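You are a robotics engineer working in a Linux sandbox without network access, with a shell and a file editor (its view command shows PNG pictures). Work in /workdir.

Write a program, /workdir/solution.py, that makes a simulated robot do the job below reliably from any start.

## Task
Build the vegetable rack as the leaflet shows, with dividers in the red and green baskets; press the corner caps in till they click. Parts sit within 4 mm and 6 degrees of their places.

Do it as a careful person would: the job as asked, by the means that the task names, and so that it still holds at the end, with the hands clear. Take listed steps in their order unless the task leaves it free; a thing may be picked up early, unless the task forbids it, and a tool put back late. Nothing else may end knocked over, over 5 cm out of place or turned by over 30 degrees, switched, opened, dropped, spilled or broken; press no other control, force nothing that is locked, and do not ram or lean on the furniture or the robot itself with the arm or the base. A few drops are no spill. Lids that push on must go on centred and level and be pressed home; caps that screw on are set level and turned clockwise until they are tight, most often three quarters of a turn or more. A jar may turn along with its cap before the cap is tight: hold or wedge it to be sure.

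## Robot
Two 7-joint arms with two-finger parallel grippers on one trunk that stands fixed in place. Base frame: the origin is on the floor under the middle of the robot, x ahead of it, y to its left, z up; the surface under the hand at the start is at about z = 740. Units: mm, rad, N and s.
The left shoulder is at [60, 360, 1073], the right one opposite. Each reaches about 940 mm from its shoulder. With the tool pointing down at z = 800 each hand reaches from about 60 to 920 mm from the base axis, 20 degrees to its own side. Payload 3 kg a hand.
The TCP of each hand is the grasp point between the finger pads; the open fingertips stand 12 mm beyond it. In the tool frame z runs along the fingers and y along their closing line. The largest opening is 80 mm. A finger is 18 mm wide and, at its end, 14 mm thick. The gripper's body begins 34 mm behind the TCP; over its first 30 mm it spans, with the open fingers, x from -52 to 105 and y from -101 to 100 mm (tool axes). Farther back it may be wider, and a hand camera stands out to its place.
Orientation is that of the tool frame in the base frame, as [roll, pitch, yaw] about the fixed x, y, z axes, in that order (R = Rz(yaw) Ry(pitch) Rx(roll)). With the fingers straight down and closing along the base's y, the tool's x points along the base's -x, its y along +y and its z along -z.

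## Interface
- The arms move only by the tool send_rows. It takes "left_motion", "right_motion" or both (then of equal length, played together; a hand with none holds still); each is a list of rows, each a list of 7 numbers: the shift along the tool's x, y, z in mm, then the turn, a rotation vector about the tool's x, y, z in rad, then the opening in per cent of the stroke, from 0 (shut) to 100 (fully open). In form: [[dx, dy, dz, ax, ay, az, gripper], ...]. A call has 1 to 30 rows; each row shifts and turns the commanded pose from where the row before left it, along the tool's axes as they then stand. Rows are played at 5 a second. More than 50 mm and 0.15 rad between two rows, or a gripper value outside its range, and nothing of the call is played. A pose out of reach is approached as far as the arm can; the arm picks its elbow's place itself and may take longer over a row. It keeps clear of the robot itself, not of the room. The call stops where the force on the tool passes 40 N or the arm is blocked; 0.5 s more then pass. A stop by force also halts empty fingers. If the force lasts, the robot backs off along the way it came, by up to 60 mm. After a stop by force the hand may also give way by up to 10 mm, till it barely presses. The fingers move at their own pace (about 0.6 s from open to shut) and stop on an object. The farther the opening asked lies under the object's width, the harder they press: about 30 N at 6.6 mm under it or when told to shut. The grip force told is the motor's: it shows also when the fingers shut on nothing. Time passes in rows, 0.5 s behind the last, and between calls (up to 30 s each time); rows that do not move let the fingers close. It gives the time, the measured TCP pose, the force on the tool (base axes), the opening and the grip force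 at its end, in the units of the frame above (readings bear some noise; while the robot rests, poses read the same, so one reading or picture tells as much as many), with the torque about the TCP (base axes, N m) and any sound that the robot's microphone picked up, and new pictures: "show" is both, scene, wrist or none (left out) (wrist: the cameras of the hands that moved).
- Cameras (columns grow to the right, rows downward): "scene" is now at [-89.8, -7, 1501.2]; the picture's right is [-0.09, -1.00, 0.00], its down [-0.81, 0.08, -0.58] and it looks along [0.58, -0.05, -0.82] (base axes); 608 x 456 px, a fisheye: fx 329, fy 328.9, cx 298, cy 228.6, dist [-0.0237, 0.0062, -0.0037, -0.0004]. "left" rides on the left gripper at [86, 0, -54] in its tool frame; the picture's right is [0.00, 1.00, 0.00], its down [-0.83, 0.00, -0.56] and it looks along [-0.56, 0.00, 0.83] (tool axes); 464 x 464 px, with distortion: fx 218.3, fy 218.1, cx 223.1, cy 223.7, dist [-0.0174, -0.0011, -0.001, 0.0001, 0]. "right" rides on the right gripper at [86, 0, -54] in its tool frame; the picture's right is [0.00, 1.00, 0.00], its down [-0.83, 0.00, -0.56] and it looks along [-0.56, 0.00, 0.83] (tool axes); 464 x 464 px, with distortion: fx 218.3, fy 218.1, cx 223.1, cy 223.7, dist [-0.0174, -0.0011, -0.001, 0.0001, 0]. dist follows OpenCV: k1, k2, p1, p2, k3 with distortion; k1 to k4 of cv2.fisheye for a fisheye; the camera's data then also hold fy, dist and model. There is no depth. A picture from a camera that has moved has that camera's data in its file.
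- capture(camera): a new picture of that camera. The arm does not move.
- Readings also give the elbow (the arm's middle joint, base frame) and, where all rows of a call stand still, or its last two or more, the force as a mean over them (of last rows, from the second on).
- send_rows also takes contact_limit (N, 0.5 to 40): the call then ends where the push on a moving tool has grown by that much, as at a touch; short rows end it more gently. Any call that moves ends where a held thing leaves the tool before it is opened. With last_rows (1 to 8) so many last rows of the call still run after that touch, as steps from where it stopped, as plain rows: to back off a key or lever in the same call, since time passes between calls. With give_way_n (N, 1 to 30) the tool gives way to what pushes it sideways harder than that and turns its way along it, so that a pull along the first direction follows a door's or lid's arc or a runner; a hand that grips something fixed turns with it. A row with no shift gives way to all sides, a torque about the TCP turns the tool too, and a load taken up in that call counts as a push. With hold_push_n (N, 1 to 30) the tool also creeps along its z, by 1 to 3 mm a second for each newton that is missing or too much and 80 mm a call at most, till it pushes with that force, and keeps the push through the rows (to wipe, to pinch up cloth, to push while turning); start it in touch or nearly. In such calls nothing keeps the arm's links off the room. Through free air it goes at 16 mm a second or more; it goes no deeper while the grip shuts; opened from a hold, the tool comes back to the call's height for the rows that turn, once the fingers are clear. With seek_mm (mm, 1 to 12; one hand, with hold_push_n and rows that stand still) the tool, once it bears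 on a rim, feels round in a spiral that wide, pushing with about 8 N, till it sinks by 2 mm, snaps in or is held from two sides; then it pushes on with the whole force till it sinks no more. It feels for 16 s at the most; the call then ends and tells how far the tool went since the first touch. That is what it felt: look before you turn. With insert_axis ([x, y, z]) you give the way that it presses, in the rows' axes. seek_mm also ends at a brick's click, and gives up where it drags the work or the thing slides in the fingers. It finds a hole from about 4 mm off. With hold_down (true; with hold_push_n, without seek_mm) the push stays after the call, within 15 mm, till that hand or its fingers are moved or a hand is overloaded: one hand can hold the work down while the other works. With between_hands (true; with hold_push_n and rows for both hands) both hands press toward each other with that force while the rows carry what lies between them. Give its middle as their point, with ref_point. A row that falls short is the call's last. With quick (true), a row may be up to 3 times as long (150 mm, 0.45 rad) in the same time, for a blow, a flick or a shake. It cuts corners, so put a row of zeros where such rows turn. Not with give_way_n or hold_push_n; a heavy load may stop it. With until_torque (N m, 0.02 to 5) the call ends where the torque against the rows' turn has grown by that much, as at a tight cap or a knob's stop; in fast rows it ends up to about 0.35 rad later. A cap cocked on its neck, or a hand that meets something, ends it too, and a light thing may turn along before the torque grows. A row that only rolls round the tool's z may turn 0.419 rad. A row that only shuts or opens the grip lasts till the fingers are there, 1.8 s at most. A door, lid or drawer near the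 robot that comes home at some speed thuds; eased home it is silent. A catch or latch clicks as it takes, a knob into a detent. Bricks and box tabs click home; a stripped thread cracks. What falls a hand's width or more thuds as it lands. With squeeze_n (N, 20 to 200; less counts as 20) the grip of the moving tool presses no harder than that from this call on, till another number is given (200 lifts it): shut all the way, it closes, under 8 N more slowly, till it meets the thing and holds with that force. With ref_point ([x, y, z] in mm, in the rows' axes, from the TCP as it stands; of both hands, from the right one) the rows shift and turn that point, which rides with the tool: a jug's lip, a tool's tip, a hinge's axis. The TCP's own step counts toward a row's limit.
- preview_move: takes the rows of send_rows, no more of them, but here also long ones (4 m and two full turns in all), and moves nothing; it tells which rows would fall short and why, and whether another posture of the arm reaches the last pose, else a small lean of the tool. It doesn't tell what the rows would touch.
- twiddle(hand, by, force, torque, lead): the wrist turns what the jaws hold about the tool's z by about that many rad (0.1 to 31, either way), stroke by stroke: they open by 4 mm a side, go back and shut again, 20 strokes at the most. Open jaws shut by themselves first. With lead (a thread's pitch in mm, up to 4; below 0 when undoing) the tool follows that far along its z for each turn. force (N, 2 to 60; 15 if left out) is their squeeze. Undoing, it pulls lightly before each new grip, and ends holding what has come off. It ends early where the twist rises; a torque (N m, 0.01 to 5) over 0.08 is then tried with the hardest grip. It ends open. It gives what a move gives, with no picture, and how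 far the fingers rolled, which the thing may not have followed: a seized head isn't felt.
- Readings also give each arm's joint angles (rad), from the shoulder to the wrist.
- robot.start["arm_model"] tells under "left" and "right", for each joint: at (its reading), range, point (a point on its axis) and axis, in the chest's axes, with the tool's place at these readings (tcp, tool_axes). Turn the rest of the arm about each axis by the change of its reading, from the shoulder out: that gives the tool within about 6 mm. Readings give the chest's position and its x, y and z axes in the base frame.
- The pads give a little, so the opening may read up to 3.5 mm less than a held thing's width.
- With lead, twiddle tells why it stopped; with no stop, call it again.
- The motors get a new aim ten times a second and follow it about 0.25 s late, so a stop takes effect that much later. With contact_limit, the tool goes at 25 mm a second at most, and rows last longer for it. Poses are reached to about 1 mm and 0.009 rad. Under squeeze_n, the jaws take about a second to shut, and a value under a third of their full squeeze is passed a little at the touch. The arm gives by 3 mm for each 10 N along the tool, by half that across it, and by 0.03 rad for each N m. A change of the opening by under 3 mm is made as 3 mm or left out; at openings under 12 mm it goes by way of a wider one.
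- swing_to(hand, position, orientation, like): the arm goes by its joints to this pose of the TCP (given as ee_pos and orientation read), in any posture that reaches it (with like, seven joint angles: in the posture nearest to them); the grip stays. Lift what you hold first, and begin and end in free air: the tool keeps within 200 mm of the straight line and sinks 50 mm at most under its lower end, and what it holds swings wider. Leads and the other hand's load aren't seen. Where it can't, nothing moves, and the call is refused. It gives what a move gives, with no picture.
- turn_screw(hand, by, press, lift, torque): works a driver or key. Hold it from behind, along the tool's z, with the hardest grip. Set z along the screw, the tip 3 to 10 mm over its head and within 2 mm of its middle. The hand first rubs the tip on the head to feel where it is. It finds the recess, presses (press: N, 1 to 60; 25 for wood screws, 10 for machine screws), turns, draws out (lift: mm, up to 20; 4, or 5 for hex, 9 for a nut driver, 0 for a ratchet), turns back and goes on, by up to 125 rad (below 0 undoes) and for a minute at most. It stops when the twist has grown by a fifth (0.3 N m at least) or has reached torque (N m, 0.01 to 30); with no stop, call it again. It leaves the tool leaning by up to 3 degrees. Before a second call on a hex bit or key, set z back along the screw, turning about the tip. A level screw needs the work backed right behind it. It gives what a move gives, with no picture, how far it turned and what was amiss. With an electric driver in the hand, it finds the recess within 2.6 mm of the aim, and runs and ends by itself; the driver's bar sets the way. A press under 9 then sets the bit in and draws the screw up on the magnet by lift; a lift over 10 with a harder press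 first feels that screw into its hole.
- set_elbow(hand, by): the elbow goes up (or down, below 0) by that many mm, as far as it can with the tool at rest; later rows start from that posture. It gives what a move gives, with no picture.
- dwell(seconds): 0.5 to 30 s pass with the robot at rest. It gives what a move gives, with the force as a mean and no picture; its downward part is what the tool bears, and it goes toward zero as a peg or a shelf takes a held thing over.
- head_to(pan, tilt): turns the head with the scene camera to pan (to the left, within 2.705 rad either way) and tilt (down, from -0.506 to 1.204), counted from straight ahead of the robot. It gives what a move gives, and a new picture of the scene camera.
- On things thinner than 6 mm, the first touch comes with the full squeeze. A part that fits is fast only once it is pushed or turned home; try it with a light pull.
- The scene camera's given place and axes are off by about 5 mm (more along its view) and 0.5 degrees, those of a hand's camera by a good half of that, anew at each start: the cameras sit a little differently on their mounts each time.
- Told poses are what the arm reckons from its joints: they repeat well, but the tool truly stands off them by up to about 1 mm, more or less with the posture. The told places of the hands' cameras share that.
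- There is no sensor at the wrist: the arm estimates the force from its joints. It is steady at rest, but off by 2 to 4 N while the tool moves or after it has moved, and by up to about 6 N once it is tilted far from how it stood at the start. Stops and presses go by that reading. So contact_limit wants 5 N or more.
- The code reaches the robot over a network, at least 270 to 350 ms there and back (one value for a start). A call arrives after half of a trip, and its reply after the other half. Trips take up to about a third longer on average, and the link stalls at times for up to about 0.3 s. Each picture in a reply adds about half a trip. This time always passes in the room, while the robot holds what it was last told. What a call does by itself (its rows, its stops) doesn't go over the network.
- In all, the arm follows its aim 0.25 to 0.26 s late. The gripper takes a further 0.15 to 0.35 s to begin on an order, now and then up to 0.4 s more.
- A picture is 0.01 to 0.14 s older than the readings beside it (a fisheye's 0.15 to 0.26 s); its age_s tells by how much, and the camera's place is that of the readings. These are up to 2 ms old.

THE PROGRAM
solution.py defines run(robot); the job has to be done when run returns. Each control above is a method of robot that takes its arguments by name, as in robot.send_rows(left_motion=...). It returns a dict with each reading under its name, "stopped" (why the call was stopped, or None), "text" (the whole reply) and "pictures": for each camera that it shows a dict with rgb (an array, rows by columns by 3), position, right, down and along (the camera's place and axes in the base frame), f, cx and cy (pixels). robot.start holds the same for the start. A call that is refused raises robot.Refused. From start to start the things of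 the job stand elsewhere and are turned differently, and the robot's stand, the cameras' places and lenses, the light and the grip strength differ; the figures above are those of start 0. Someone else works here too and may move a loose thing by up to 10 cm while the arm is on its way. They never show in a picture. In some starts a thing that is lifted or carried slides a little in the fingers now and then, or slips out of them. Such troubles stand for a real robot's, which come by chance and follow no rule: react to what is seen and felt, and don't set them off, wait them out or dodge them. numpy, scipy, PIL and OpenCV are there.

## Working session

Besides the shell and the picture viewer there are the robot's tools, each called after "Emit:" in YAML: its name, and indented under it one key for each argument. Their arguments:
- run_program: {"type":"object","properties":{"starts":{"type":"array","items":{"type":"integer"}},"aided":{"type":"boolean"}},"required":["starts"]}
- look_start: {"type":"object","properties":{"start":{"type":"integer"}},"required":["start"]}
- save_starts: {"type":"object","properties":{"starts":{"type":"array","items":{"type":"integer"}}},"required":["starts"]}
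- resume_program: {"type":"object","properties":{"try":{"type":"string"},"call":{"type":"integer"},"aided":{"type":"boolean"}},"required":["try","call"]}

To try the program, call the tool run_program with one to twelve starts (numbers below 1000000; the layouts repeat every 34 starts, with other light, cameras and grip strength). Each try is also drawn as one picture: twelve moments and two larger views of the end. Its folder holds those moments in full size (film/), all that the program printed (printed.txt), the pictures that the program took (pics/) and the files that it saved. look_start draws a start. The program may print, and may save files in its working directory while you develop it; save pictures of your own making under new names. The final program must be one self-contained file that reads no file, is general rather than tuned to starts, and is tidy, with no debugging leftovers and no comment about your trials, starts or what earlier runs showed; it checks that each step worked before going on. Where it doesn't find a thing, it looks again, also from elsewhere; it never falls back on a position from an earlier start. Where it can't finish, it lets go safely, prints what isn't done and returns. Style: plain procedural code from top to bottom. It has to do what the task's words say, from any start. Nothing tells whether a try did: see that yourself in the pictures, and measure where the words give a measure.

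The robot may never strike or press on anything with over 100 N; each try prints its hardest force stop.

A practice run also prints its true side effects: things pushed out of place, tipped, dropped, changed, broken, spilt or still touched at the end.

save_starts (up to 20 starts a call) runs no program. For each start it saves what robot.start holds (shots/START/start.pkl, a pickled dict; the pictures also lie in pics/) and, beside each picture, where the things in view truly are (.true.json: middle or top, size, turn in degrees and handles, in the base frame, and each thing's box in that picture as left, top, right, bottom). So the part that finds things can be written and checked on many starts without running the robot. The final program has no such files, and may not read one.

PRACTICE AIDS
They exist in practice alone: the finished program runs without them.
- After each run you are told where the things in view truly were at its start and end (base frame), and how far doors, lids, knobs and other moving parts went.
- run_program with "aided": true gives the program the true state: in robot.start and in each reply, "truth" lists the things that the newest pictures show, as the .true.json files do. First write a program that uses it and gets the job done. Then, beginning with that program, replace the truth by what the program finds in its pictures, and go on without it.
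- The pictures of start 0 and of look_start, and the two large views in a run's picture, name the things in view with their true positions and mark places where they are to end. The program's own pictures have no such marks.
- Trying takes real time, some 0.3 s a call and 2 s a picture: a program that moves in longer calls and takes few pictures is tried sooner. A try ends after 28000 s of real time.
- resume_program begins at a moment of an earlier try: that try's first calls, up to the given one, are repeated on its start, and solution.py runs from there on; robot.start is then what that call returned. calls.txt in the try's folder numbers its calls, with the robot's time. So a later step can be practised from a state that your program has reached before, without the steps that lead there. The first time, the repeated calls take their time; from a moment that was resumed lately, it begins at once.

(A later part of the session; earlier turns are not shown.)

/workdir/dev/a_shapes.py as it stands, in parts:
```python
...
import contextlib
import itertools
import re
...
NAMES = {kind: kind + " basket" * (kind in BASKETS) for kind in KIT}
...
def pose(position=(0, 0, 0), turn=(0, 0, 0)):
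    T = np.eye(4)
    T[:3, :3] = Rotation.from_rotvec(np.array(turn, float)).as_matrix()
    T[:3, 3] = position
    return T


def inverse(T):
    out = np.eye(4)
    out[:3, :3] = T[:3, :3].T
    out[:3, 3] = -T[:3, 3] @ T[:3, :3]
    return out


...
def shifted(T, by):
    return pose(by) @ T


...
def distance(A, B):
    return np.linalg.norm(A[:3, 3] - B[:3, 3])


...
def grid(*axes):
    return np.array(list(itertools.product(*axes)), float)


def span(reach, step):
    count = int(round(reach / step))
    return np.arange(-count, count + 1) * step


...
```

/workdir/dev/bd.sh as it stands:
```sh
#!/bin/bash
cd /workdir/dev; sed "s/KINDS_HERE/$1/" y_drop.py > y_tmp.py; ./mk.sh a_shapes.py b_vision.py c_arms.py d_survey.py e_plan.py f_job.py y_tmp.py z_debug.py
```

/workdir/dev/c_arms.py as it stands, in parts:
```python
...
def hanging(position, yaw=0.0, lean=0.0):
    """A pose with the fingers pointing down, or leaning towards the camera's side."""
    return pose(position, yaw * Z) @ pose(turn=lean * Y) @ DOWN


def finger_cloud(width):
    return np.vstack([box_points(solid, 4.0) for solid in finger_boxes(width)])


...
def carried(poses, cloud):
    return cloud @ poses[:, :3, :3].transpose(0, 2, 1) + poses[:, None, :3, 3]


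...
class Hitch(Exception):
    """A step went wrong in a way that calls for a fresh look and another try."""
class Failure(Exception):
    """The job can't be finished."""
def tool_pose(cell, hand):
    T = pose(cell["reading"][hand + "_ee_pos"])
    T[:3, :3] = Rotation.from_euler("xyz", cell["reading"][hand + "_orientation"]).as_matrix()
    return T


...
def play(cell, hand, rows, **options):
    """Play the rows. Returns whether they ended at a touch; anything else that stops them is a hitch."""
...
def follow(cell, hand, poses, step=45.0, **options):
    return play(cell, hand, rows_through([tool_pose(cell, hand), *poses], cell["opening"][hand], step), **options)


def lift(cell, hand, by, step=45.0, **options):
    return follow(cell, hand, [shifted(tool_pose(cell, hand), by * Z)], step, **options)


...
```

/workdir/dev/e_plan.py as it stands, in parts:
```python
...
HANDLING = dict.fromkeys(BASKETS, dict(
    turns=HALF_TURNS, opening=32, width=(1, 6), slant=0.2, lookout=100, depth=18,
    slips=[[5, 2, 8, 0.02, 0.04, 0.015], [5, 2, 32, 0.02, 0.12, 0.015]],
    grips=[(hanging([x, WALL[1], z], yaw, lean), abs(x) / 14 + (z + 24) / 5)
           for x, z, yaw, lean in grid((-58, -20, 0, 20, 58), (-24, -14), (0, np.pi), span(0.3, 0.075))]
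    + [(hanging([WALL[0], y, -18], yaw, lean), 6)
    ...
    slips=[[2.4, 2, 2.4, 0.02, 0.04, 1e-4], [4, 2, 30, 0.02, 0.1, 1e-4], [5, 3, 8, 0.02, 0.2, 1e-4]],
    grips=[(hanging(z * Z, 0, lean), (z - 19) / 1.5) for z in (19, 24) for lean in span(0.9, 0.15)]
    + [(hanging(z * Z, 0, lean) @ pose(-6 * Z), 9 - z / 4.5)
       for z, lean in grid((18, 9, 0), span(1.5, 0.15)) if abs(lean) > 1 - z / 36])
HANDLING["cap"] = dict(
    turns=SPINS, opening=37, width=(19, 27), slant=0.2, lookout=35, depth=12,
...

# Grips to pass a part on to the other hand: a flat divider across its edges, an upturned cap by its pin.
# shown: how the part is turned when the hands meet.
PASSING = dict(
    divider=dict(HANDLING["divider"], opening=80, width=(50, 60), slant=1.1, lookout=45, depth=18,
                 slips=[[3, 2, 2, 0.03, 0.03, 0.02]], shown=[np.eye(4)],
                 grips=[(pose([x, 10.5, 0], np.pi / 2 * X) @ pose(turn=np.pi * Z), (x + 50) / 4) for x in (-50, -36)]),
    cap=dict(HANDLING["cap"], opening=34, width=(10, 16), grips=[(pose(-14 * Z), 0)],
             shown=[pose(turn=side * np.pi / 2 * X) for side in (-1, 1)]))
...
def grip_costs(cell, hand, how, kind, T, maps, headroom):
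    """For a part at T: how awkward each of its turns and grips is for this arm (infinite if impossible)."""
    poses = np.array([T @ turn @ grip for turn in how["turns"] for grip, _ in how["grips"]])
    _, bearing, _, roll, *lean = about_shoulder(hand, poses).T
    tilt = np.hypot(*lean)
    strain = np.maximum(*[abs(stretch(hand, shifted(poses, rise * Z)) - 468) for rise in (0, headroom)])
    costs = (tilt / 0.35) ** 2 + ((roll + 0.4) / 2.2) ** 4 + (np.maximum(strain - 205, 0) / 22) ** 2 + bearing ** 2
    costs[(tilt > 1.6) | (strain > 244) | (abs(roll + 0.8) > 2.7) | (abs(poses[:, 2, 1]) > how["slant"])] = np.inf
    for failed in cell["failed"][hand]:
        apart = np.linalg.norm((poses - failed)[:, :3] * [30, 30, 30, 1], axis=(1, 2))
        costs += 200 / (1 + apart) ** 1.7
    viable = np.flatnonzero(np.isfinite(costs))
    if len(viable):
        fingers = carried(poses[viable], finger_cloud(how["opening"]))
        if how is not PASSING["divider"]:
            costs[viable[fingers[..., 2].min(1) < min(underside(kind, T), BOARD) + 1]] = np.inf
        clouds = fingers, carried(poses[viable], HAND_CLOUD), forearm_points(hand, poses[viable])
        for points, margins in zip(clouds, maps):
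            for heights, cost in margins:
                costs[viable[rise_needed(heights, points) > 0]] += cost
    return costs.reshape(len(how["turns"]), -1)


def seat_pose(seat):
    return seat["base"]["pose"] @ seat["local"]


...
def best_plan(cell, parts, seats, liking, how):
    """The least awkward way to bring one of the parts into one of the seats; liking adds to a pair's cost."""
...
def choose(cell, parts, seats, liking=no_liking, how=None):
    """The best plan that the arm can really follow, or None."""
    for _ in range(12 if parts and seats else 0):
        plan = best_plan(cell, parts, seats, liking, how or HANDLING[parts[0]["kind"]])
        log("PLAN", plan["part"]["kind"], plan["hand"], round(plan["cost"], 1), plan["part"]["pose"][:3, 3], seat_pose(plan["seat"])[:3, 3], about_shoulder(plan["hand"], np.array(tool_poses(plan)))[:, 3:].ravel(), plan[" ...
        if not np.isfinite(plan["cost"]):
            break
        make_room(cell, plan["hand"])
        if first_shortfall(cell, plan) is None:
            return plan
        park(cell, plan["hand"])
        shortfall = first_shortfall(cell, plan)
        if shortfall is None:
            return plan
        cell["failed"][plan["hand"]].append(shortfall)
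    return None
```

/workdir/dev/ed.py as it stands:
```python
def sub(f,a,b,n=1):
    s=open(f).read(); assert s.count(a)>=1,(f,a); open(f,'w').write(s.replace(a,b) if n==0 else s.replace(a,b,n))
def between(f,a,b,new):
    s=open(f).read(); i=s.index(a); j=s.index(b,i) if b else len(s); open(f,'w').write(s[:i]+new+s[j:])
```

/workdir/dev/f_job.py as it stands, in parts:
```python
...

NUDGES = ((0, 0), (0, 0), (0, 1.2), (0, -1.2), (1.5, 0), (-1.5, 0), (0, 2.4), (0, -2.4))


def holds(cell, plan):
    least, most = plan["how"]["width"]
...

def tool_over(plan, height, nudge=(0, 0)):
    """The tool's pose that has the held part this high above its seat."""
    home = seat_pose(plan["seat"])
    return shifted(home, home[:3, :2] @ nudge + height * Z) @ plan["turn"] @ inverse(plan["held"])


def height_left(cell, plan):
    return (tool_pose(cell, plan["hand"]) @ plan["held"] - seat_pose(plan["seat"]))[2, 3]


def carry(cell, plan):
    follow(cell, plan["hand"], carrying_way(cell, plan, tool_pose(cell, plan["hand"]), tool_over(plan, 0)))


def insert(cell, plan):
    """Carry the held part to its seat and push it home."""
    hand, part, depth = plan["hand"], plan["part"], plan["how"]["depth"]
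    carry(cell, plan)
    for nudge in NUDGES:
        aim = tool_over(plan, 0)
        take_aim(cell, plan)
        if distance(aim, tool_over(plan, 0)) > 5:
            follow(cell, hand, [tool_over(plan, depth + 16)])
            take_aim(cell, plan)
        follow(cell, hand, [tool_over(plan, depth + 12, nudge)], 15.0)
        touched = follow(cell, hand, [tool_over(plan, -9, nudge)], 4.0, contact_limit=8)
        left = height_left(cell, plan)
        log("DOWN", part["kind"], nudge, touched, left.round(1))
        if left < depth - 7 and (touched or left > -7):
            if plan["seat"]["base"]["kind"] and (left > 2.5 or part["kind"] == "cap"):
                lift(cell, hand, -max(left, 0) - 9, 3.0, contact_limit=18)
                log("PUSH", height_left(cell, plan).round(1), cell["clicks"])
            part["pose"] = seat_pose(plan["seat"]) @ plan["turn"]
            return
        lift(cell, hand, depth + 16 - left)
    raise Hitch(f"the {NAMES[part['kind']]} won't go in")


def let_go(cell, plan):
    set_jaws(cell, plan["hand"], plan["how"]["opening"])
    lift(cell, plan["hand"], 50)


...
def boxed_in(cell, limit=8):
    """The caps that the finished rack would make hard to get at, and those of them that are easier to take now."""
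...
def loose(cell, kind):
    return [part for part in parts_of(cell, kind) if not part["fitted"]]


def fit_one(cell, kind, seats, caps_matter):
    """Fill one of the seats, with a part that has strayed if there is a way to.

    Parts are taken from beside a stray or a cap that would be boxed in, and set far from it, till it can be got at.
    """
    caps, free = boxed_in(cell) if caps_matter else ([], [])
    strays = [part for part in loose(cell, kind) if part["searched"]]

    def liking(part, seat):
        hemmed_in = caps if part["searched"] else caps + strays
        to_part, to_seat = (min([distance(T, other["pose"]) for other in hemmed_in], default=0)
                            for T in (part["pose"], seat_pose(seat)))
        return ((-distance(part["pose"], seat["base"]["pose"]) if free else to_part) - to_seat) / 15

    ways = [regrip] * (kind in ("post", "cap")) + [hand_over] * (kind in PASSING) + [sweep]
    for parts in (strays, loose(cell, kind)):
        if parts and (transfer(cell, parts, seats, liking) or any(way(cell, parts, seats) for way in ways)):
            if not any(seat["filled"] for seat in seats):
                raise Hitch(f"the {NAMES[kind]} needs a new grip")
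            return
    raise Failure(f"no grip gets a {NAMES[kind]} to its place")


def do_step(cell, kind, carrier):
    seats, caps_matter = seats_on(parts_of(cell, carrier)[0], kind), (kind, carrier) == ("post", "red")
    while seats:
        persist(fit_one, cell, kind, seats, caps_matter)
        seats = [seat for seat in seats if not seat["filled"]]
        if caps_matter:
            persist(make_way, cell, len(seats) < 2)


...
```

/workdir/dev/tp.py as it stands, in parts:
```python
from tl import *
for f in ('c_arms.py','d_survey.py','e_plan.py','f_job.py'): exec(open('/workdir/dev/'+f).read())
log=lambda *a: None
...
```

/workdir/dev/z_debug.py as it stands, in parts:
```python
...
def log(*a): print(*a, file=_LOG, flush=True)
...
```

View /workdir/v/a.png

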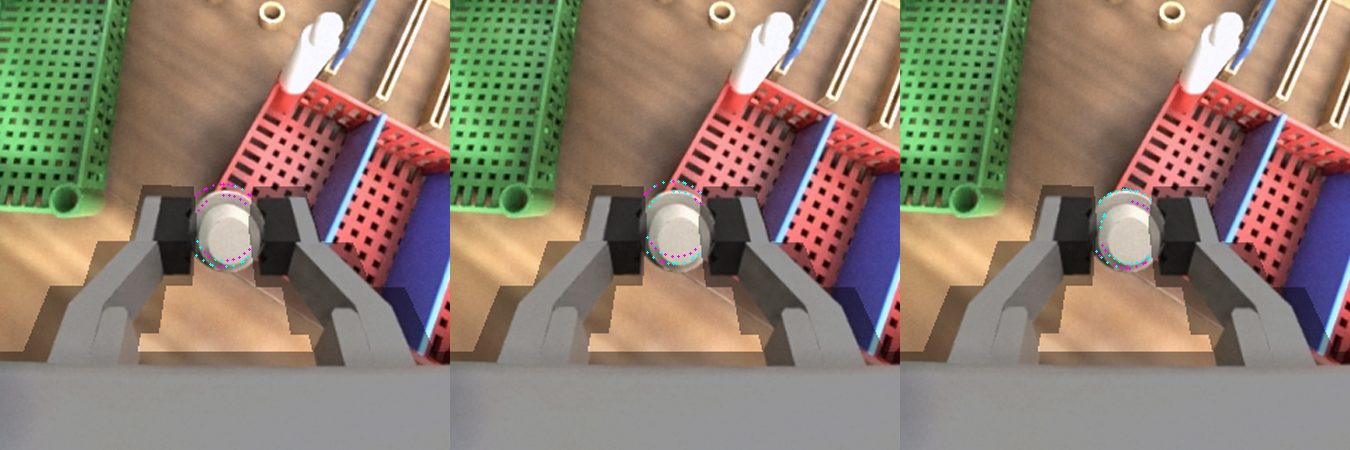

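```bash
cd /workdir/dev; python3 - <<'E'
from ed import *
between('e_plan.py','''    grips=[(hanging(z * Z, 0, lean), (z - 19) / 1.5)''','HANDLING["cap"]','''    grips=[(hanging(z * Z, 0, lean), (z - 19) / 1.5) for z in (19, 24) for lean in span(0.9, 0.15)])
''')
sub('e_plan.py','''# Grips to pass a part on''','''# A post that has fallen over may also be taken from its side, with the fingertips, anywhere from its middle to its pin.
FALLEN_POST = dict(HANDLING["post"], opening=31, grips=HANDLING["post"]["grips"] + [
    (hanging(z * Z, 0, lean) @ pose(-short * Z), short + abs(z - 20) / 5 + 8 * (0.7 < lean < 1.3))
    for z, short, lean in grid((0, 9, 20, 40), (6, 8.5), span(1.5, 0.15)) if abs(lean) > max(1 - z / 36, 0.5)])

# Grips to pass a part on''')
sub('e_plan.py','''        fingers = carried(poses[viable], finger_cloud(how["opening"]))
''','''        fingers = finger_cloud(how["opening"])
        fingers = carried(poses[viable], fingers[abs(fingers[:, 1]) > 0.55 * how["opening"]])
''')
sub('e_plan.py','''    for _ in range(12 if parts and seats else 0):
        plan = best_plan(cell, parts, seats, liking, how or HANDLING[parts[0]["kind"]])
''','''    for _ in range(12 if parts and seats else 0):
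        fallen = all(part["kind"] == "post" and abs(part["pose"][2, 2]) < 0.9 for part in parts)
        plan = best_plan(cell, parts, seats, liking, how or (FALLEN_POST if fallen else HANDLING[parts[0]["kind"]]))
''')
between('f_job.py','def fit_one','def do_step','''def fit_one(cell, kind, seats, caps_matter):
    """Fill one of the seats: with a part that has strayed, else with one that is in a stray's way, else with any.

    Seats next to a stray or a cap that would be boxed in are filled last.
    """
    caps, free = boxed_in(cell) if caps_matter else ([], [])
    parts = loose(cell, kind)
    strays = [part for part in parts if part["searched"]]
    beside = [part for part in parts if not part["searched"] and gap(part["pose"], strays, np.inf) < 140]

    def liking(part, seat):
        hemmed_in = caps if part["searched"] else caps + strays
        taking = -distance(part["pose"], seat["base"]["pose"]) if free else gap(part["pose"], hemmed_in)
        return (taking - gap(seat_pose(seat), hemmed_in)) / 15

    direct = functools.partial(transfer, liking=liking)
    ways = [direct] + [regrip] * (kind in ("post", "cap")) + [hand_over] * (kind in PASSING)
    options = [*itertools.product(ways, [strays]), (direct, beside), (sweep, strays),
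               *itertools.product(ways + [sweep], [parts])]
    if not any(chosen and way(cell, chosen, seats) for way, chosen in options):
        raise Failure(f"no grip gets a {NAMES[kind]} to its place")
    if not any(seat["filled"] for seat in seats):
        raise Hitch(f"the {NAMES[kind]} needs a new grip")


''')
sub('f_job.py','def fit_one','''def gap(T, parts, default=0):
    return min([distance(T, part["pose"]) for part in parts], default=default)


def fit_one''')
sub('a_shapes.py','import itertools','import functools\nimport itertools')
sub('f_job.py','''NUDGES = ((0, 0), (0, 0), (0, 1.2), (0, -1.2), (1.5, 0), (-1.5, 0), (0, 2.4), (0, -2.4))


''','')
between('f_job.py','def tool_over','def height_left','''def tool_over(plan, height):
    """The tool's pose that has the held part this high above its seat."""
    return shifted(seat_pose(plan["seat"]), height * Z) @ plan["turn"] @ inverse(plan["held"])


''')
between('f_job.py','def insert','def let_go','''def feel_for_hole(cell, hand):
    """With the held part resting on its seat's rim: feel round till it sinks in."""
    down = -tool_pose(cell, hand)[2, :3]
    play(cell, hand, [[0] * 7] * 5, hold_push_n=9, seek_mm=7, insert_axis=down.tolist())


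def insert(cell, plan):
    """Carry the held part to its seat and push it home.

    If it meets the rim, the hole is felt for; if that fails too, the grip is trusted in place of the picture.
    """
    hand, part, depth = plan["hand"], plan["part"], plan["how"]["depth"]
    carry(cell, plan)
    for feel, trust_grip in ((False, False), (True, False), (True, True), (True, False)):
        aim = tool_over(plan, 0)
        take_aim(cell, plan)
        if distance(aim, tool_over(plan, 0)) > 5:
            follow(cell, hand, [tool_over(plan, depth + 16)])
            take_aim(cell, plan)
        if trust_grip:
            plan["held"] = inverse(plan["grip"])
        follow(cell, hand, [tool_over(plan, max(depth + 12, height_left(cell, plan) * trust_grip))], 15.0)
        touched = follow(cell, hand, [tool_over(plan, -9)], 4.0, contact_limit=8)
        if feel and touched and height_left(cell, plan) > depth - 7:
            log("NOTE feel", height_left(cell, plan).round(1))
            feel_for_hole(cell, hand)
        left = height_left(cell, plan)
        log("DOWN", part["kind"], feel, touched, left.round(1))
        if left < depth - 7 and (touched or left > -7):
            if plan["seat"]["base"]["kind"] and (left > 2.5 or part["kind"] == "cap"):
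                lift(cell, hand, -max(left, 0) - 9, 3.0, contact_limit=18)
                log("PUSH", height_left(cell, plan).round(1), cell["clicks"])
            part["pose"] = seat_pose(plan["seat"]) @ plan["turn"]
            return
        lift(cell, hand, max(depth - left, 0) + 16)
    raise Hitch(f"the {NAMES[part['kind']]} won't go in")


''')
E
cat > y_seek.py <<'E'


# ======== development only: spoilt aim ========
_take_aim = take_aim
_rng = np.random.default_rng(1)
def take_aim(cell, plan):
    plan["held"] = plan.pop("true_held", plan["held"])
    _take_aim(cell, plan)
    if "err" not in plan:
        a = _rng.uniform(0, 6.3); plan["err"] = 4.8 * np.array([np.cos(a), np.sin(a), 0]); log("NOTE spoil", plan["err"])
    tool = tool_pose(cell, plan["hand"])
    plan["true_held"] = plan["held"]
    plan["held"] = inverse(tool) @ shifted(tool @ plan["held"], plan["err"])
E
./mk.sh a_shapes.py b_vision.py c_arms.py d_survey.py e_plan.py f_job.py y_seek.py z_debug.py; sed -i 's/^V=dict(now=base.*/V=dict(new=FALLEN_POST);_=dict(now=base,/' t50.py;  (timeout 570 python3 t50.py 0 > o1.txt 2>&1 & timeout 570 python3 t50.py 1 > o2.txt 2>&1; wait); cat o1.txt o2.txt | awk '/inf/'; cat o1.txt o2.txt | awk '{print $NF}' | sort -n | tr '\n' ' '
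```

```text
built
130 [-180. -131.] [ 0.7 -0.7] new inf
117 [-159. -118.] [-1.  0.] new inf
131 [-98. 115.] [0.9 0.5] new inf
133 [ -63. -142.] [-0.9  0.3] new inf
133 [-102. -134.] [-0.5  0.8] new inf
131 [-101.   98.] [ 0.5 -0.9] new inf
168 [-204. -116.] [-0.9  0.5] new inf
168 [-102.  245.] [0.1 1. ] new inf
131 [-162. -108.] [1. 0.] new inf
inf inf inf inf inf inf inf inf inf 18 18 22 22 22 22 23 23 23 23 24 24 24 24 25 25 25 27 27 28 28 28 28 29 29 30 31 31 32 32 36 36 37 48 53 55 56 58 
```

Emit:
run_program:
  starts: [138,140]
  aided: true

```text
start 138: the program ran to its end; ended at 255 s after 89 calls; force stops 0; side effects: none; picture: runs/021_start138/film.png
truly, at the start (base frame, mm): yellow rack basket middle [569.0, 272.0, 777.0], turned -78.0 degrees; green rack basket middle [583.0, -366.0, 777.0], turned 93.0 degrees; rack post middle [435.0, 120.0, 800.0], turned -90.0 degrees; rack post middle [435.0, 185.0, 800.0], turned -90.0 degrees; rack post middle [365.0, 120.0, 800.0], turned -90.0 degrees; rack post middle [365.0, 185.0, 800.0], turned -90.0 degrees; rack post middle [435.0, -180.0, 800.0], turned -90.0 degrees; rack post middle [435.0, -245.0, 800.0], turned -90.0 degrees; rack post middle [365.0, -180.0, 800.0], turned -90.0 degrees; rack post middle [365.0, -245.0, 800.0], turned -90.0 degrees; basket divider middle [400.0, 45.0, 780.0], turned -90.0 degrees; basket divider middle [400.0, -5.0, 780.0], turned -90.0 degrees; basket divider middle [400.0, -55.0, 780.0], turned -90.0 degrees; basket divider middle [400.0, -105.0, 780.0], turned -90.0 degrees; corner cap middle [391.0, 304.0, 765.0], turned -131.0 degrees; corner cap middle [403.0, 248.0, 765.0], turned 132.0 degrees
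truly, at the end (base frame, mm): yellow rack basket middle [569.0, 272.0, 777.0], turned -78.0 degrees; green rack basket middle [583.0, -366.0, 777.0], turned 93.0 degrees; rack post middle [435.0, 120.0, 800.0], turned -90.0 degrees; rack post middle [435.0, 185.0, 800.0], turned -90.0 degrees; rack post middle [365.0, 120.0, 800.0], turned -90.0 degrees; rack post middle [365.0, 185.0, 800.0], turned -90.0 degrees; rack post middle [435.0, -180.0, 800.0], turned -90.0 degrees; rack post middle [435.0, -245.0, 800.0], turned -90.0 degrees; rack post middle [365.0, -180.0, 800.0], turned -90.0 degrees; rack post middle [365.0, -245.0, 800.0], turned -90.0 degrees; basket divider middle [400.0, 45.0, 780.0], turned -90.0 degrees; basket divider middle [565.0, 2.0, 812.0], turned -89.0 degrees; basket divider middle [574.0, -60.0, 814.0], turned -88.0 degrees; basket divider middle [400.0, -105.0, 780.0], turned -90.0 degrees; corner cap middle [391.0, 304.0, 765.0], turned -131.0 degrees; corner cap middle [403.0, 248.0, 765.0], turned 132.0 degrees
Trying again, as the divider doesn't sit in its place.
Stopped, as no grip gets a divider to its place. Not done: dividers on the red basket, posts on the red basket, yellow basket on the red basket, posts on the yellow basket, green basket on the yellow basket, dividers on the green basket, caps on the green basket.

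start 140: the program ran to its end; ended at 2072 s after 828 calls; force stops 0; side effects: vrack post0 on the floor; picture: runs/021_start140/film.png
truly, at the start (base frame, mm): yellow rack basket middle [520.0, 345.0, 777.0], turned -90.0 degrees; green rack basket middle [546.0, -257.0, 777.0], turned 98.0 degrees; rack post middle [385.0, 220.0, 800.0], turned -90.0 degrees; rack post middle [385.0, 285.0, 800.0], turned -90.0 degrees; rack post middle [315.0, 220.0, 800.0], turned -90.0 degrees; rack post middle [315.0, 285.0, 800.0], turned -90.0 degrees; rack post middle [385.0, -80.0, 800.0], turned -90.0 degrees; rack post middle [385.0, -145.0, 800.0], turned -90.0 degrees; rack post middle [315.0, -80.0, 800.0], turned -90.0 degrees; rack post middle [315.0, -145.0, 800.0], turned -90.0 degrees; basket divider middle [350.0, 145.0, 780.0], turned -90.0 degrees; basket divider middle [350.0, 95.0, 780.0], turned -90.0 degrees; basket divider middle [350.0, 45.0, 780.0], turned -90.0 degrees; basket divider middle [350.0, -5.0, 780.0], turned -90.0 degrees; corner cap middle [271.0, 224.0, 765.0], turned -70.0 degrees; corner cap middle [303.0, 441.0, 765.0], turned -17.0 degrees
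truly, at the end (base frame, mm): yellow rack basket middle [509.0, 58.0, 895.0], turned -96.0 degrees; green rack basket middle [546.0, -257.0, 777.0], turned 98.0 degrees; rack post middle [463.0, 166.0, 840.0], turned 140.0 degrees; rack post middle [441.0, -38.0, 840.0], turned -49.0 degrees; rack post middle [578.0, 154.0, 840.0], turned -5.0 degrees; rack post middle [441.0, -39.0, 950.0], turned -7.0 degrees; rack post middle [556.0, -50.0, 950.0], turned -126.0 degrees; rack post middle [578.0, 154.0, 950.0], turned -51.0 degrees; basket divider middle [350.0, 145.0, 780.0], turned -90.0 degrees; basket divider middle [514.0, 94.0, 792.0], turned -96.0 degrees; basket divider middle [350.0, -5.0, 780.0], turned -90.0 degrees; corner cap middle [271.0, 224.0, 765.0], turned -70.0 degrees; corner cap middle [303.0, 441.0, 765.0], turned -17.0 degrees; corner cap middle [402.0, -189.0, 765.0], turned 143.0 degrees; corner cap middle [251.0, -97.0, 753.0], turned -141.0 degrees; enamel tumbler middle [545.0, 785.0, 778.0], turned -90.0 degrees
Trying again, as the left arm stopped: stopped in row 5 (left hand): it sank and bears again, or is held from two sides; the commanded pose is now the measured one.
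Trying again, as the left arm stopped: stopped in row 5 (left hand): it sank and bears again, or is held from two sides; the commanded pose is now the measured one.
Trying again, as the left arm stopped: stopped in row 5 (left hand): it sank and bears again, or is held from two sides; the commanded pose is now the measured one.
Trying again, as the left arm stopped: stopped in row 5 (left hand): it sank and bears again, or is held from two sides; the commanded pose is now the measured one.
Trying again, as the left arm stopped: stopped in row 5 (left hand): it sank and bears again, or is held from two sides; the commanded pose is now the measured one.
Trying again, as the left arm stopped: stopped in row 5 (left hand): it sank and bears again, or is held from two sides; the commanded pose is now the measured one.
Trying again, as the left arm stopped: stopped in row 5 (left hand): it sank and bears again, or is held from two sides; the commanded pose is now the measured one.
Trying again, as the left arm stopped: stopped in row 5 (left hand): it sank and bears again, or is held from two sides; the commanded pose is now the measured one.
Trying again, as the rack wasn't seen where it had been.
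Trying again, as the right arm stopped: stopped in row 5 (right hand): it sank and bears again, or is held from two sides; the commanded pose is now the measured one.
Trying again, as the right arm stopped: stopped in row 5 (right hand): it sank and bears again, or is held from two sides; the commanded pose is now the measured one.
Trying again, as the right arm stopped: stopped in row 5 (right hand): it sank and bears again, or is held from two sides; the commanded pose is now the measured one.
Trying again, as the post needs a new grip.
Trying again, as the right arm stopped: stopped in row 5 (right hand): it sank and bears again, or is held from two sides; the commanded pose is now the measured one.
Stopped, as a post can't be found. Not done: posts on the yellow basket, green basket on the yellow basket, dividers on the green basket, caps on the green basket.
```

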